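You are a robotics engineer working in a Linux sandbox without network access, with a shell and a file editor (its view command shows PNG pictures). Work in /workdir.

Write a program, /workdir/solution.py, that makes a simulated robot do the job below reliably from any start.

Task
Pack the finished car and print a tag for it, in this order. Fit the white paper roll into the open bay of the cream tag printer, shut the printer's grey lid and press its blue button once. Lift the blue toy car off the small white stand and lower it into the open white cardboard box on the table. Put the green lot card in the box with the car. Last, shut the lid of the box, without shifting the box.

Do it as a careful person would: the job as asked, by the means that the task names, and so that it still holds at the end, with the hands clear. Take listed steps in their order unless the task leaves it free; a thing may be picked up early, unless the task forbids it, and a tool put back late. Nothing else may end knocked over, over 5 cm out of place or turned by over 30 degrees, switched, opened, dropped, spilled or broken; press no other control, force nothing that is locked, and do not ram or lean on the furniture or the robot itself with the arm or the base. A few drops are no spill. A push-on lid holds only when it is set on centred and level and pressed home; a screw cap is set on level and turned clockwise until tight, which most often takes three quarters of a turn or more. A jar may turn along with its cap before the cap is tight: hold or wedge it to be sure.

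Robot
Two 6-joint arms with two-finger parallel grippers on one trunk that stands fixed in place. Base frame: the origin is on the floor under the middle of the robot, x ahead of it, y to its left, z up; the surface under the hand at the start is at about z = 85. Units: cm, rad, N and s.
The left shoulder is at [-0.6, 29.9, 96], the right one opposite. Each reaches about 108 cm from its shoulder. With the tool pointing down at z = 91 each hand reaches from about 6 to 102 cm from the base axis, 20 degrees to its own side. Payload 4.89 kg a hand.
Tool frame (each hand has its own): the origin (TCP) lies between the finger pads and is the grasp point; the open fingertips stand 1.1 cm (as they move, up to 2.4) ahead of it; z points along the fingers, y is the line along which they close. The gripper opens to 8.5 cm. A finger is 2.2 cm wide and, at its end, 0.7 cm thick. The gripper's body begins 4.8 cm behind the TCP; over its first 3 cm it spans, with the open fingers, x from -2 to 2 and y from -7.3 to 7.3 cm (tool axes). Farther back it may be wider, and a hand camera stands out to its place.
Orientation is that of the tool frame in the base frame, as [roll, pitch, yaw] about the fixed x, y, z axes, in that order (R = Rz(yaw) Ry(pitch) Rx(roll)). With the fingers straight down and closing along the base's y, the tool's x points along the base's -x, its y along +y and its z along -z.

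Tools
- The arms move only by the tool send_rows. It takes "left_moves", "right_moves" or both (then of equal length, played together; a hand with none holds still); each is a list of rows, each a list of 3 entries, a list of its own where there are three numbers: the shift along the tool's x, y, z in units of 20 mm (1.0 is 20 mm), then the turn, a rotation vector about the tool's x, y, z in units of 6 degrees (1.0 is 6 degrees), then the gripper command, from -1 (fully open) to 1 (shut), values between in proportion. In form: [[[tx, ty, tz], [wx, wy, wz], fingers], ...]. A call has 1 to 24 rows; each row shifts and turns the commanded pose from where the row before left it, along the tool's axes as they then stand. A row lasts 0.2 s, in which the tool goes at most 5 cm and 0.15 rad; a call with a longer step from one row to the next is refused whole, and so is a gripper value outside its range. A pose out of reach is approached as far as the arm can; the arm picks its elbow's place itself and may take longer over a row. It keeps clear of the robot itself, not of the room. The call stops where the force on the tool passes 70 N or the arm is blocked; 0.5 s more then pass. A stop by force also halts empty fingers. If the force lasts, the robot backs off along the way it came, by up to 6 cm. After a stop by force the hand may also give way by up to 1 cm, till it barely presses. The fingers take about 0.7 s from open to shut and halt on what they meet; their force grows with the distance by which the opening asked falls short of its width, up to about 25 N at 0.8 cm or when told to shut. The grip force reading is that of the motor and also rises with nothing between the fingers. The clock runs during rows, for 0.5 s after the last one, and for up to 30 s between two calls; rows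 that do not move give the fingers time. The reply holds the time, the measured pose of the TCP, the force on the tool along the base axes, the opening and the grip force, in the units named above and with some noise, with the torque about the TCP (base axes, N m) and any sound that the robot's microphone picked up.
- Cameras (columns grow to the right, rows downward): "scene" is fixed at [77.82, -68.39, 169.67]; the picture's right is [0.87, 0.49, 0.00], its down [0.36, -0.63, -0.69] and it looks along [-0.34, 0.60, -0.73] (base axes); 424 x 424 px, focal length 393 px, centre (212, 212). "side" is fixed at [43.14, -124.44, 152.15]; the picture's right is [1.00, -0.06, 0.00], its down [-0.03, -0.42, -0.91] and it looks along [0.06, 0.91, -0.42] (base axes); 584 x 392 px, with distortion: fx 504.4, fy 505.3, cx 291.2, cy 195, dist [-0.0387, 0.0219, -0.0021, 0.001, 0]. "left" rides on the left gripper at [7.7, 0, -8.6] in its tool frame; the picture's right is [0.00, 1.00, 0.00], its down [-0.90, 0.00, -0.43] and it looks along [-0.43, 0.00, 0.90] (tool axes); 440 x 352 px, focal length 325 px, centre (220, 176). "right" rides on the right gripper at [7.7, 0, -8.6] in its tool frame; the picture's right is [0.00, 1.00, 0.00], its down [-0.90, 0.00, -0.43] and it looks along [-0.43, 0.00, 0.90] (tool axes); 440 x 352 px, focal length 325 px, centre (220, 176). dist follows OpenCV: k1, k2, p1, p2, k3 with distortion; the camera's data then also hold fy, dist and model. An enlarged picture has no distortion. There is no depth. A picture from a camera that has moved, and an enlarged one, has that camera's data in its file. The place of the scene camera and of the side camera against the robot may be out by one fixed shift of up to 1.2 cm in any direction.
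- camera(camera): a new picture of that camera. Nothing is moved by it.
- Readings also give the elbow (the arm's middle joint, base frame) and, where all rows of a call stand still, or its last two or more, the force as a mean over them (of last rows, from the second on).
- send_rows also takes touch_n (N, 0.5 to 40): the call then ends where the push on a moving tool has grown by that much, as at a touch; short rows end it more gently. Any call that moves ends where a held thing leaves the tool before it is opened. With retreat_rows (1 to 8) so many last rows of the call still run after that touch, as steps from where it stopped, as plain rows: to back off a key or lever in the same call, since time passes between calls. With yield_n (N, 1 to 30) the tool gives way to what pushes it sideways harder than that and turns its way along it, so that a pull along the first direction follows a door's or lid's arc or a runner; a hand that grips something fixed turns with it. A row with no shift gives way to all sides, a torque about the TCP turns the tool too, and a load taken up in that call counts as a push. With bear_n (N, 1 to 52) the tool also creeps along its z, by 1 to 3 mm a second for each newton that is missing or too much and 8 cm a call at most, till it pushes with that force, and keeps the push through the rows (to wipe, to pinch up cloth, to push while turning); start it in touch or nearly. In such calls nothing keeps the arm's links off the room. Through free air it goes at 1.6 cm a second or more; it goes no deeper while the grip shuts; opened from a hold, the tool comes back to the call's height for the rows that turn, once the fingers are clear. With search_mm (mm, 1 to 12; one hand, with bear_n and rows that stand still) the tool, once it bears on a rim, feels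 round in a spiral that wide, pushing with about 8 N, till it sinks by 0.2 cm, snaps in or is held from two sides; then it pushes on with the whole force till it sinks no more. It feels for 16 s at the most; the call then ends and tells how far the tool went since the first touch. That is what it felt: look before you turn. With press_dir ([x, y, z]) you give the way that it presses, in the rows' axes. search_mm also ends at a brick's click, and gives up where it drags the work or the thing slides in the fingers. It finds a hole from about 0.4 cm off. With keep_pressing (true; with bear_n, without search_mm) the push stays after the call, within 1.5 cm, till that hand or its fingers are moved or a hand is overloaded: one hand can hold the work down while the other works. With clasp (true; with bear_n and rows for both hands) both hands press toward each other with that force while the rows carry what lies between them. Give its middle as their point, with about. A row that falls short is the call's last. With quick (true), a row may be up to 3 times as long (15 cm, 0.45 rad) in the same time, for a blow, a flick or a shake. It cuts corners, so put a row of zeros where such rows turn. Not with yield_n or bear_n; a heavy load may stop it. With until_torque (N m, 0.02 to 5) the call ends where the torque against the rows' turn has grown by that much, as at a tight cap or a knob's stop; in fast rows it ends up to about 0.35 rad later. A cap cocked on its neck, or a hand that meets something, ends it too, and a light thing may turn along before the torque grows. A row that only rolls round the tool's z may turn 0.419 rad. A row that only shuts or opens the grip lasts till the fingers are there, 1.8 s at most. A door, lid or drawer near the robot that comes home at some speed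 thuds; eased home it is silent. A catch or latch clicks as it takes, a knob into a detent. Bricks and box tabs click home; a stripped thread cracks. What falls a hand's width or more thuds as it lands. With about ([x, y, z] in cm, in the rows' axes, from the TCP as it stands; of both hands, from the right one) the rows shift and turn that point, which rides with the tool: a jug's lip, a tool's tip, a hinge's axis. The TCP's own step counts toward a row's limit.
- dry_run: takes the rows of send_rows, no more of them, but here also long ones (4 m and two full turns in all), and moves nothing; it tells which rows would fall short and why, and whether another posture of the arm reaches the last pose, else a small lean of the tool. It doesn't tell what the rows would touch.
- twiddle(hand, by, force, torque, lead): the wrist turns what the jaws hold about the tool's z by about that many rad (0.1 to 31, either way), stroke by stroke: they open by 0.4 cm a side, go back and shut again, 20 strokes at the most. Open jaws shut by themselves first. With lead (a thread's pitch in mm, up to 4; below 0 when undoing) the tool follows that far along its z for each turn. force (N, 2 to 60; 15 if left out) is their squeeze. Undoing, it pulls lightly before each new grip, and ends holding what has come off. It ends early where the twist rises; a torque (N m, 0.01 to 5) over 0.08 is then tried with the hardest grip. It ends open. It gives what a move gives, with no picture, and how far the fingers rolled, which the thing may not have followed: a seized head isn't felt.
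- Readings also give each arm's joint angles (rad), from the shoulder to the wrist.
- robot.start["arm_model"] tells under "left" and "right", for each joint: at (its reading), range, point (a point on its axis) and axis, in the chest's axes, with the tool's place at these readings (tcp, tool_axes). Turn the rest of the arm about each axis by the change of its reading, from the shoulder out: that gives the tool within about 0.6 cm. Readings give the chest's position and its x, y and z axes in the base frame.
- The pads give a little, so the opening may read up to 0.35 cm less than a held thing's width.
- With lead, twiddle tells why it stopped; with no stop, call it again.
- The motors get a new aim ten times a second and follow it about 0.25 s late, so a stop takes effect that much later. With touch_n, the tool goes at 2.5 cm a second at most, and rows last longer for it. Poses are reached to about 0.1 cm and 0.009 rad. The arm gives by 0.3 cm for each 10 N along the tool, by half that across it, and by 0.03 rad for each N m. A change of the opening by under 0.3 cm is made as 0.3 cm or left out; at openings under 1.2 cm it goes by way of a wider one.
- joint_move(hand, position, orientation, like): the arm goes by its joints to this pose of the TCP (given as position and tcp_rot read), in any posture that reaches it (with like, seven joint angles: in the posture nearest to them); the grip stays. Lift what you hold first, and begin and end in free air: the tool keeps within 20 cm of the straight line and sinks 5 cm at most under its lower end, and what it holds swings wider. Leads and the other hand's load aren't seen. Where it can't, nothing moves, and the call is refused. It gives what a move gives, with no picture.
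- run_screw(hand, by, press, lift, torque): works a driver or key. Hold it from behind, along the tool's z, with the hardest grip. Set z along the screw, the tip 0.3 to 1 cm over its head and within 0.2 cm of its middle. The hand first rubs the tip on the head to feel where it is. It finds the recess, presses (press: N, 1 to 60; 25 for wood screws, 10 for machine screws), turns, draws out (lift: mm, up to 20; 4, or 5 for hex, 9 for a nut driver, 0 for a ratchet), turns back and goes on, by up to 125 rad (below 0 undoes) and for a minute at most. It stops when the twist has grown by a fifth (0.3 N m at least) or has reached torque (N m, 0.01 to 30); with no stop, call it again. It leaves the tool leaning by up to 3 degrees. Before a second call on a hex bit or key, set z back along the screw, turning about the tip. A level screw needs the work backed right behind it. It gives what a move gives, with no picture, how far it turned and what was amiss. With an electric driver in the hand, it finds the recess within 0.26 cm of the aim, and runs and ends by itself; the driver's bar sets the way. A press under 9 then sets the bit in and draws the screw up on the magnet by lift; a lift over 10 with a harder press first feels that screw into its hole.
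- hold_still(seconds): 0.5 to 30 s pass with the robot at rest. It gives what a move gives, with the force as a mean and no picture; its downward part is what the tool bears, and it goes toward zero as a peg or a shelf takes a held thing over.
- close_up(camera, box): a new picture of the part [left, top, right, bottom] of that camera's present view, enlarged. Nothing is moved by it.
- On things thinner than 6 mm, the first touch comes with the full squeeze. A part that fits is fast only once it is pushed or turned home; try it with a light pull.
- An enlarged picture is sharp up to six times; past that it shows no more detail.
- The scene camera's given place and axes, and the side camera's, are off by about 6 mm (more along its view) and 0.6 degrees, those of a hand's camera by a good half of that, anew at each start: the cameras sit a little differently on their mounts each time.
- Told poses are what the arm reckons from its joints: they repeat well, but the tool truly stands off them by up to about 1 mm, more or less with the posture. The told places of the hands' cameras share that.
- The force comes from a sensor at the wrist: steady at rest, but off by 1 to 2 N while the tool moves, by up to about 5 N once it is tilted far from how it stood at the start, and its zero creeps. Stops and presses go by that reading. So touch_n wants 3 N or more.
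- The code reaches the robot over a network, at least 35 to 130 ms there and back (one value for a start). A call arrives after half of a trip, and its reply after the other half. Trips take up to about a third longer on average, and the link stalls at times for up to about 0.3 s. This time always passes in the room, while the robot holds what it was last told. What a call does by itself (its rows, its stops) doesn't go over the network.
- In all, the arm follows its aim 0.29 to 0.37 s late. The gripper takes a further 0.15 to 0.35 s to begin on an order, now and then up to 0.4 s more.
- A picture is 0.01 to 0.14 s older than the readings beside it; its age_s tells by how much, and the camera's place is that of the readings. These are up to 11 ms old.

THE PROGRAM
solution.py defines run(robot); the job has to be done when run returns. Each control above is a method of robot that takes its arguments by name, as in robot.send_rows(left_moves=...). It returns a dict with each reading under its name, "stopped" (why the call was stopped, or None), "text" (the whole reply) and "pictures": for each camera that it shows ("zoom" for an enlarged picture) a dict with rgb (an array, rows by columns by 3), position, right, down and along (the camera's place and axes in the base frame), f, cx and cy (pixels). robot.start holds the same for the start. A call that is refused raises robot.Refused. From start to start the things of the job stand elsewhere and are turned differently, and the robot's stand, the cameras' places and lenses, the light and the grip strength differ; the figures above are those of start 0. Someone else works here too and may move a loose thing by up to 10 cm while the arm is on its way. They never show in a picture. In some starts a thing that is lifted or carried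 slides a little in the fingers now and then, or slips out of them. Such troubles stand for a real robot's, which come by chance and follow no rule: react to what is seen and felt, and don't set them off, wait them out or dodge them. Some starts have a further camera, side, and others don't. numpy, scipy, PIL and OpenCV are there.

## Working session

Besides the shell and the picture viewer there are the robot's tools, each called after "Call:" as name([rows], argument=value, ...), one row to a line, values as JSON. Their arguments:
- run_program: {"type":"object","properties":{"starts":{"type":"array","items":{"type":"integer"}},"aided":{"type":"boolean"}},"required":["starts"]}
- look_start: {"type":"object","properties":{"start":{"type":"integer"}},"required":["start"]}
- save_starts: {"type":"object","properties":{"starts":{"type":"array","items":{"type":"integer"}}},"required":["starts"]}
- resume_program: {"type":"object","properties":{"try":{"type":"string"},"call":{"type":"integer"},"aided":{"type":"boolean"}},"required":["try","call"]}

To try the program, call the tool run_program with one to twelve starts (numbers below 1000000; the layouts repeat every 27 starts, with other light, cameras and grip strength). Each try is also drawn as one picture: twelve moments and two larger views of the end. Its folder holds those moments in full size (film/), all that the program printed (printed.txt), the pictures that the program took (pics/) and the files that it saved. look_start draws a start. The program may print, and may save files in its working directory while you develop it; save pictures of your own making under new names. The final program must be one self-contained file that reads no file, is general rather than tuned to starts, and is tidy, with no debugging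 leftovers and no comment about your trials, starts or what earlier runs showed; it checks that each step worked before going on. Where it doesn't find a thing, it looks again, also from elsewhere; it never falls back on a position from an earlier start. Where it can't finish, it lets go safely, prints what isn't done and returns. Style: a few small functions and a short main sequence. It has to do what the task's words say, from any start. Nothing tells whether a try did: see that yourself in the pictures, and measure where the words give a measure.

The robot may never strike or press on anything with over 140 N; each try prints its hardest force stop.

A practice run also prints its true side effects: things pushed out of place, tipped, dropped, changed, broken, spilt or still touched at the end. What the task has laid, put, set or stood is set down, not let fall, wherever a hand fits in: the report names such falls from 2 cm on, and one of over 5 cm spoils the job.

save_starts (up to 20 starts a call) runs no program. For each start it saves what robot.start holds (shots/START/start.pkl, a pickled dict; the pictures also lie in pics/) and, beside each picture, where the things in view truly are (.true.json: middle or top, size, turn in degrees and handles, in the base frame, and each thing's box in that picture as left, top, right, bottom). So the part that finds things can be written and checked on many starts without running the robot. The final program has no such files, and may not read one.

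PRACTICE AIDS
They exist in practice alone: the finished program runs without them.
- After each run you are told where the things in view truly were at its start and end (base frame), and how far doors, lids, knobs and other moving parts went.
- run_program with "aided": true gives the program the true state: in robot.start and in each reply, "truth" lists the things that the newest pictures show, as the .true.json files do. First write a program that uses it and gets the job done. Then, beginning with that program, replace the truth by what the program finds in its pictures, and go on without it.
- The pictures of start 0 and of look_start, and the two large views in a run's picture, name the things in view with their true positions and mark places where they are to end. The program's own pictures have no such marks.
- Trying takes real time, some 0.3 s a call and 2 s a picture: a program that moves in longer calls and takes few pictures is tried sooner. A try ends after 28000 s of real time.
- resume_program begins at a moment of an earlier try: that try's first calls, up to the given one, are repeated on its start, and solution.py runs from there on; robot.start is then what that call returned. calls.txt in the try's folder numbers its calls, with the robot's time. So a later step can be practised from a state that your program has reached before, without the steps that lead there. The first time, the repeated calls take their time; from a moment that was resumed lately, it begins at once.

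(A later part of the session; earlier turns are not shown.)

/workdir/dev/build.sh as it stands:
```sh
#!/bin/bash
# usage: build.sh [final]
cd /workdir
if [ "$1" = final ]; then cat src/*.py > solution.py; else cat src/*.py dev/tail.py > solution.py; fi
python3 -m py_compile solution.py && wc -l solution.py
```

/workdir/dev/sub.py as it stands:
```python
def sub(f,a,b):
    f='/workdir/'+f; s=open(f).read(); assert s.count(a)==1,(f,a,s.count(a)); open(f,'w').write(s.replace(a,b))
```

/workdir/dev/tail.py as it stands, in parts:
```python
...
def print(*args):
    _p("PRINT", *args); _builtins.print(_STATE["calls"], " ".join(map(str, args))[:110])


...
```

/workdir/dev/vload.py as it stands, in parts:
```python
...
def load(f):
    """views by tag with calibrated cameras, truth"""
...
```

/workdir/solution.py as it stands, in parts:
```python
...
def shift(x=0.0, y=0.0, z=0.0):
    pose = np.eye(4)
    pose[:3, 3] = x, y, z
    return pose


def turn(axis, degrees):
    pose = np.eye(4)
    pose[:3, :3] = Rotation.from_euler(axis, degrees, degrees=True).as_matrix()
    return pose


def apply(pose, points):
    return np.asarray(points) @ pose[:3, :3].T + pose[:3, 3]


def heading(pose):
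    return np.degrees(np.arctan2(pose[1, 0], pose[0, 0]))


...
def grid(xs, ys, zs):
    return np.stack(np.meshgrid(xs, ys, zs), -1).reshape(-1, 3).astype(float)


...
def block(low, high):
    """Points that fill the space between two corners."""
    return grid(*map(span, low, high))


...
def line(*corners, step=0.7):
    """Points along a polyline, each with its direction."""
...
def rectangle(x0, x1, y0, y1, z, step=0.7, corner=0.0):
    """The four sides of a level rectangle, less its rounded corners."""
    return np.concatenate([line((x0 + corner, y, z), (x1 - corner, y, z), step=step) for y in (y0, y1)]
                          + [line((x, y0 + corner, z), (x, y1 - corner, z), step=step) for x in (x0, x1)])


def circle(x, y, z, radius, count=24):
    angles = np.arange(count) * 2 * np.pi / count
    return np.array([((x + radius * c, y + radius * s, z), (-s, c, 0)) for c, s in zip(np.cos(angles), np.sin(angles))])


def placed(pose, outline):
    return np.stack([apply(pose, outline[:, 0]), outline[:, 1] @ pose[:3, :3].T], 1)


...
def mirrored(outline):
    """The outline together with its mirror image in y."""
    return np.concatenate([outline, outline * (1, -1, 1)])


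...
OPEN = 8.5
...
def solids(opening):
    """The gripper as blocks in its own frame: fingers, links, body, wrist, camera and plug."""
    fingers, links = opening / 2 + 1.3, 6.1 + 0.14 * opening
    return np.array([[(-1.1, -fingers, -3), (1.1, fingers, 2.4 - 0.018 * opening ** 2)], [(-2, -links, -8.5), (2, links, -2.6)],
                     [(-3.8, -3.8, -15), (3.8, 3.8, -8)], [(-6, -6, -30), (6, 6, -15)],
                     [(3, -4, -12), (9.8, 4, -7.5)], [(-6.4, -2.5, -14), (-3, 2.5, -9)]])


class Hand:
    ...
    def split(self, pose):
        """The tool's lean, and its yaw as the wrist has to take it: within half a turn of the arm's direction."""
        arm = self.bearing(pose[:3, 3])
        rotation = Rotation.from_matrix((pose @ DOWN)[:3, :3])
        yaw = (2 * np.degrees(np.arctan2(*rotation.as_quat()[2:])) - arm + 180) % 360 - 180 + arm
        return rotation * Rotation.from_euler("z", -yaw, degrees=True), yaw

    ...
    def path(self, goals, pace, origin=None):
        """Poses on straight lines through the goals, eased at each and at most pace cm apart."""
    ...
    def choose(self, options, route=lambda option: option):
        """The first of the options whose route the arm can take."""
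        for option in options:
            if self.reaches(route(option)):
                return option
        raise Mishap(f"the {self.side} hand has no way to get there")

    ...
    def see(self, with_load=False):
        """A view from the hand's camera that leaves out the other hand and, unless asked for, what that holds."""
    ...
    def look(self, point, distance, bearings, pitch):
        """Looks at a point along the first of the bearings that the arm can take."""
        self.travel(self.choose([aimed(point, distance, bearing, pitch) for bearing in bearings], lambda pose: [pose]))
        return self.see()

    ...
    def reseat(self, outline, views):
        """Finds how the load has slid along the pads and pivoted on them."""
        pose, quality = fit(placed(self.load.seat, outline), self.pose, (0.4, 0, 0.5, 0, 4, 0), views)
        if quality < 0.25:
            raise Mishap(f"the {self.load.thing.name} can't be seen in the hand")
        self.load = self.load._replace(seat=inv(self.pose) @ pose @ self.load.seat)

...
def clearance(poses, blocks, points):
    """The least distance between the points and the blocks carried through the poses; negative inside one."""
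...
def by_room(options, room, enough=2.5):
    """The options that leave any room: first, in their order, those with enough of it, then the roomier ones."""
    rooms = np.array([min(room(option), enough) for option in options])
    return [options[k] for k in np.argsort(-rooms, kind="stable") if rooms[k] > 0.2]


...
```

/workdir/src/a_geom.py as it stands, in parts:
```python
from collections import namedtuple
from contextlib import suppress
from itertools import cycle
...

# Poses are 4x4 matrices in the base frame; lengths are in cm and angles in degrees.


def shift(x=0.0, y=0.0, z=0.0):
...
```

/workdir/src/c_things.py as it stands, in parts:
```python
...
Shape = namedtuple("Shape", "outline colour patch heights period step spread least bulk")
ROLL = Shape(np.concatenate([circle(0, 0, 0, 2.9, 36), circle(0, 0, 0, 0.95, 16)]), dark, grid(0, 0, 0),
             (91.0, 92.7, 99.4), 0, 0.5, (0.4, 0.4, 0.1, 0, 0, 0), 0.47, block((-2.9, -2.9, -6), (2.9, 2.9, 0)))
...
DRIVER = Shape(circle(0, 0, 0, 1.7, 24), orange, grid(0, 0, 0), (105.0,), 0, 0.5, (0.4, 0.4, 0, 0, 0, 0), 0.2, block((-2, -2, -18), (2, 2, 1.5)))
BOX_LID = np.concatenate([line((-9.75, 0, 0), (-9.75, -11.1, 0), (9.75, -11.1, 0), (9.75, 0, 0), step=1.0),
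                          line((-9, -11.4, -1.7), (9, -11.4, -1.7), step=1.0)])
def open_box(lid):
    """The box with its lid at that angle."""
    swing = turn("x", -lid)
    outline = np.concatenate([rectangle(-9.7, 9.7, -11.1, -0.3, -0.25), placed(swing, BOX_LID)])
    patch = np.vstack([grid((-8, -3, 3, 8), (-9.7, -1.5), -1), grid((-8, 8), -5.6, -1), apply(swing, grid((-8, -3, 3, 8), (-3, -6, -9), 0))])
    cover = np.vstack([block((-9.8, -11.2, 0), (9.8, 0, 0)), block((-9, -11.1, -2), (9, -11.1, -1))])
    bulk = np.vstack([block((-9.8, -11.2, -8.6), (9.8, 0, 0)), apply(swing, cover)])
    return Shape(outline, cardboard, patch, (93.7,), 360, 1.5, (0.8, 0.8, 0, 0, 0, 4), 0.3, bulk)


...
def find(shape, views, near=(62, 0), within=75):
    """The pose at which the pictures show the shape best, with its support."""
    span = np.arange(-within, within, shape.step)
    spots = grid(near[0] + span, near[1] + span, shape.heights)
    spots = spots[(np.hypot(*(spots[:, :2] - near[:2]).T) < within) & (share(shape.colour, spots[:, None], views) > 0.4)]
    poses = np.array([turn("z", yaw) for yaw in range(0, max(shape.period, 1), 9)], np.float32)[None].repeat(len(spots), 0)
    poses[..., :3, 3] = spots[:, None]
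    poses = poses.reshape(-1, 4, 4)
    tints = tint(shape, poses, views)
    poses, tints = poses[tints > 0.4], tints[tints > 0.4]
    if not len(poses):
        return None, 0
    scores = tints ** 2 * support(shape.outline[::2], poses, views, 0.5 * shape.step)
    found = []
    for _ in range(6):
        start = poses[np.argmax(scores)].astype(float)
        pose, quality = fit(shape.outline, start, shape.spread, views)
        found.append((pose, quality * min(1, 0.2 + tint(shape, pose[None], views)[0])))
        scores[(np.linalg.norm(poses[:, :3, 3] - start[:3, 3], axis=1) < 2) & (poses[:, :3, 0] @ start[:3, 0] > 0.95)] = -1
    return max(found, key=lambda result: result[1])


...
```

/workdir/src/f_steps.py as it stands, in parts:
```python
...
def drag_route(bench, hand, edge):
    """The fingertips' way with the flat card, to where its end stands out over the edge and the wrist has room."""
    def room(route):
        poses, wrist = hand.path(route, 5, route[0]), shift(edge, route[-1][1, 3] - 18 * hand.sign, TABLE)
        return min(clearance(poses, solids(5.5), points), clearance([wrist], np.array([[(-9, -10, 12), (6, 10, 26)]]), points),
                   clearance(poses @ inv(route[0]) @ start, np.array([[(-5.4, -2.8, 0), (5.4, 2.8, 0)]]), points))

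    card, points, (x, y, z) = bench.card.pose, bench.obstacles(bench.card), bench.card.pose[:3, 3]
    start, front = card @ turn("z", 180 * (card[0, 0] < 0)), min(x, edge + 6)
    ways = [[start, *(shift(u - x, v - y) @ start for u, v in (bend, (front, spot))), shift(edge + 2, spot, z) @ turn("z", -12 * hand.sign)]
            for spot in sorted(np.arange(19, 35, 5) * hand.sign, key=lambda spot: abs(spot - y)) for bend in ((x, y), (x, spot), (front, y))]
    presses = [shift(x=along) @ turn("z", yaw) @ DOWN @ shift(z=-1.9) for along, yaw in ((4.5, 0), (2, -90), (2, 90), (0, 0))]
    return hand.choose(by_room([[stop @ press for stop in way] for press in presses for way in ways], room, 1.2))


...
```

```bash
cd /workdir && python3 - <<'P'
import sys,re; sys.path.insert(0,'dev')
from sub import sub
sub('src/a_geom.py','''from collections import namedtuple
''','''"""Loads a tag printer, prints a tag, packs a toy car and its lot card into a box and shuts the box.

Things are found by fitting their outlines to the hand cameras' pictures, and each step is checked by a look.
Poses are 4x4 matrices in the base frame; lengths are in cm and angles in degrees.
"""
from collections import namedtuple
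''')
sub('src/a_geom.py','''
# Poses are 4x4 matrices in the base frame; lengths are in cm and angles in degrees.
''','')
P
dev/build.sh final; sed -n 1,18p solution.py; awk '{ if (length($0)>140) print FNR": "$0 }' solution.py
python3 - <<'P'
import ast,re
s=open('/workdir/solution.py').read(); t=ast.parse(s)
names=[n.name for n in ast.walk(t) if isinstance(n,(ast.FunctionDef,ast.ClassDef))]+[x.id for n in t.body if isinstance(n,ast.Assign) for x in n.targets if isinstance(x,ast.Name)]
print('used once only:',[n for n in names if len(re.findall(r'\b'+n+r'\b',s))<2])
print('longest:',sorted(((n.end_lineno-n.lineno+1,n.name) for n in ast.walk(t) if isinstance(n,ast.FunctionDef)),reverse=True)[:6])
P
```

```text
985 solution.py
"""Loads a tag printer, prints a tag, packs a toy car and its lot card into a box and shuts the box.

Things are found by fitting their outlines to the hand cameras' pictures, and each step is checked by a look.
Poses are 4x4 matrices in the base frame; lengths are in cm and angles in degrees.
"""
from collections import namedtuple
from contextlib import suppress
from itertools import cycle

import cv2
import numpy as np
from scipy.spatial.transform import Rotation, Slerp


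def shift(x=0.0, y=0.0, z=0.0):
    pose = np.eye(4)
    pose[:3, 3] = x, y, z
    return pose
248: LYING_ROLL = Shape(mirrored(np.concatenate([placed(turn("x", 90), circle(0, 0, 3, 2.9, 40)[3:18]), line((2.9, 0, 0), (2.9, 3, 0), step=0.45),
255:     (93.9,), 360, 0.5, (0.4, 0.4, 0.1, 0, 0, 3), 0.38, np.vstack([block((-2.4, -2, -8), (12.5, 9, -0.5)), block((11, -2, 0), (12.5, 9, 10))]))
264: DRIVER = Shape(circle(0, 0, 0, 1.7, 24), orange, grid(0, 0, 0), (105.0,), 0, 0.5, (0.4, 0.4, 0, 0, 0, 0), 0.2, block((-2, -2, -18), (2, 2, 1.5)))
273:     patch = np.vstack([grid((-8, -3, 3, 8), (-9.7, -1.5), -1), grid((-8, 8), -5.6, -1), apply(swing, grid((-8, -3, 3, 8), (-3, -6, -9), 0))])
665:     middle = left.choose(by_room(middles, lambda middle: clearance(middle @ swept, solids(OPEN), points), 4), lambda middle: [middle @ giving])
669:     left.reseat(np.concatenate([ROLL.outline, foot[apply(left.load.seat, foot[:, 0])[:, 0] > 0.5]]), [left.see(), right.see(with_load=True)])
802:     bearings = sorted(hand.sign * np.arange(45, 151, 15), key=lambda bearing: -np.cos(np.radians(bearing - heading(box) - passage.slants)).max())
883:             for spot in sorted(np.arange(19, 35, 5) * hand.sign, key=lambda spot: abs(spot - y)) for bend in ((x, y), (x, spot), (front, y))]
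used once only: []
longest: [(20, 'load_roll'), (20, 'find'), (18, 'pick_from_above'), (18, 'lower_into_box'), (16, 'slide_card'), (16, 'run')]
```

```bash
cd /workdir && cp solution.py /tmp/before.py && python3 - <<'P'
import sys,re; sys.path.insert(0,'dev')
from sub import sub
s=open('src/c_things.py').read()
a=s.index('ROLL = Shape(np.concatenate([circle(0, 0, 0, 2.9, 36)'); b=s.index('BOX_LID =')
s=s[:a]+'''ROLL = Shape(
    outline=np.concatenate([circle(0, 0, 0, 2.9, 36), circle(0, 0, 0, 0.95, 16)]),
    colour=dark, patch=grid(0, 0, 0), heights=(91.0, 92.7, 99.4), period=0, step=0.5, spread=(0.4, 0.4, 0.1, 0, 0, 0), least=0.47,
    bulk=block((-2.9, -2.9, -6), (2.9, 2.9, 0)))
LYING_ROLL = Shape(
    outline=mirrored(np.concatenate([placed(turn("x", 90), circle(0, 0, 3, 2.9, 40)[3:18]),
                                     line((2.9, 0, 0), (2.9, 3, 0), step=0.45), line((-2.9, 0, 0), (-2.9, 3, 0), step=0.45)])),
    colour=paper, patch=grid((-1, 1), (-2, 0, 2), 2.7), heights=(87.9,), period=180, step=0.6, spread=(0.5, 0.5, 0.2, 0, 0, 4),
    least=0.45, bulk=block((-2.9, -3, -2.9), (2.9, 3, 2.9)))
PRINTER = Shape(
    outline=np.concatenate([circle(0, 0, 0, 0.97, 16), circle(4.05, -1.1, -0.5, 0.5, 8), circle(4.05, 8.0, -0.5, 0.5, 8),
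                            rectangle(-0.85, 0.95, 2.45, 8.0, -0.5, step=0.5),
                            line((9, -0.15, -0.5), (2.75, -0.15, -0.5), (2.75, 7.05, -0.5), (9, 7.05, -0.5)),
                            line((12, -1.95, -0.5), (-2.4, -1.95, -0.5), (-2.4, 8.85, -0.5), (12, 8.85, -0.5), step=1.0)]),
    colour=blue, patch=grid(0, 0, 0), heights=(93.9,), period=360, step=0.5, spread=(0.4, 0.4, 0.1, 0, 0, 3), least=0.38,
    bulk=np.vstack([block((-2.4, -2, -8), (12.5, 9, -0.5)), block((11, -2, 0), (12.5, 9, 10))]))
CAR = Shape(
    outline=np.concatenate([rectangle(-2.42, 2.42, -2.88, 2.88, 0, step=0.25, corner=1.0), circle(0.6, 0, 0.3, 0.45, 8),
                            rectangle(-9.9, 6.3, -4.05, 4.05, -3.0, step=0.5, corner=2.0)]),
    colour=yellow, patch=grid((-1.5, 0, 1.5), (-1.8, 1.8), 0), heights=(94.2, 91.4), period=360, step=0.7,
    spread=(0.5, 0.5, 0.3, 0, 0, 4), least=0.35, bulk=block((-10.1, -4.2, -6.2), (6.4, 4.2, 0)))
CARD = Shape(
    outline=rectangle(-6.35, 6.35, -3.8, 3.8, 0, step=0.5),
    colour=green, patch=grid((-5, -2, 2, 5), (-2.6, 0, 2.6), 0), heights=(85.1, 87.3, 89.5, 91.7, 93.9), period=180, step=1.0,
    spread=(0.7, 0.7, 1.0, 3, 5, 4), least=0.35, bulk=block((-6.4, -3.8, 0), (6.4, 3.8, 0)))
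FLAT_CARD = CARD._replace(heights=(85.1,), spread=(0.7, 0.7, 0, 0, 0, 4))
CARD_REST = CARD._replace(bulk=block((-3.7, -2.1, -6.5), (3.7, 2.1, -0.5)))
DRIVER = Shape(
    outline=circle(0, 0, 0, 1.7, 24),
    colour=orange, patch=grid(0, 0, 0), heights=(105.0,), period=0, step=0.5, spread=(0.4, 0.4, 0, 0, 0, 0), least=0.2,
    bulk=block((-2, -2, -18), (2, 2, 1.5)))
'''+s[b:]
open('src/c_things.py','w').write(s)
sub('src/c_things.py','''grid((-8, 8), -5.6, -1), apply(swing, grid((-8, -3, 3, 8), (-3, -6, -9), 0))])''','''grid((-8, 8), -5.6, -1),
                       apply(swing, grid((-8, -3, 3, 8), (-3, -6, -9), 0))])''')
sub('src/c_things.py','''    return Shape(outline, cardboard, patch, (93.7,), 360, 1.5, (0.8, 0.8, 0, 0, 0, 4), 0.3, bulk)''','''    return Shape(outline, cardboard, patch, heights=(93.7,), period=360, step=1.5, spread=(0.8, 0.8, 0, 0, 0, 4), least=0.3, bulk=bulk)''')
sub('src/c_things.py','''    span = np.arange(-within, within, shape.step)
    spots = grid(near[0] + span, near[1] + span, shape.heights)''','''    offsets = np.arange(-within, within, shape.step)
    spots = grid(near[0] + offsets, near[1] + offsets, shape.heights)''')
sub('src/f_steps.py','''    middle = left.choose(by_room(middles, lambda middle: clearance(middle @ swept, solids(OPEN), points), 4), lambda middle: [middle @ giving])
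''','''    middles = by_room(middles, lambda middle: clearance(middle @ swept, solids(OPEN), points), 4)
    middle = left.choose(middles, lambda middle: [middle @ giving])
''')
sub('src/f_steps.py','''    left.reseat(np.concatenate([ROLL.outline, foot[apply(left.load.seat, foot[:, 0])[:, 0] > 0.5]]), [left.see(), right.see(with_load=True)])
''','''    outline = np.concatenate([ROLL.outline, foot[apply(left.load.seat, foot[:, 0])[:, 0] > 0.5]])
    left.reseat(outline, [left.see(), right.see(with_load=True)])
''')
sub('src/f_steps.py','''    bearings = sorted(hand.sign * np.arange(45, 151, 15), key=lambda bearing: -np.cos(np.radians(bearing - heading(box) - passage.slants)).max())
''','''    bearings = sorted(hand.sign * np.arange(45, 151, 15),
                      key=lambda bearing: -np.cos(np.radians(bearing - heading(box) - passage.slants)).max())
''')
sub('src/f_steps.py','''    ways = [[start, *(shift(u - x''','''    spots = sorted(np.arange(19, 35, 5) * hand.sign, key=lambda spot: abs(spot - y))
    ways = [[start, *(shift(u - x''')
sub('src/f_steps.py','''            for spot in sorted(np.arange(19, 35, 5) * hand.sign, key=lambda spot: abs(spot - y)) for bend''','''            for spot in spots for bend''')
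P
dev/build.sh final; awk '{ if (length($0)>140) print FNR": "$0 }' solution.py
python3 - <<'P'
import numpy as np
A,B={},{}
exec(open('/tmp/before.py').read(),A); exec(open('/workdir/solution.py').read(),B)
def same(a,b): return all((x.__name__==y.__name__) if callable(x) else np.array_equal(x,y) for x,y in zip(a,b))
print({n:same(A[n],B[n]) for n in 'ROLL LYING_ROLL PRINTER CAR CARD FLAT_CARD CARD_REST DRIVER'.split()}, same(A['open_box'](100),B['open_box'](100)))
P
md5sum solution.py; cp solution.py old/final047.py
```

```text
1002 solution.py
{'ROLL': True, 'LYING_ROLL': True, 'PRINTER': True, 'CAR': True, 'CARD': True, 'FLAT_CARD': True, 'CARD_REST': True, 'DRIVER': True} True
476eac4d3605814a5cf18b41ef244ae9  solution.py
```

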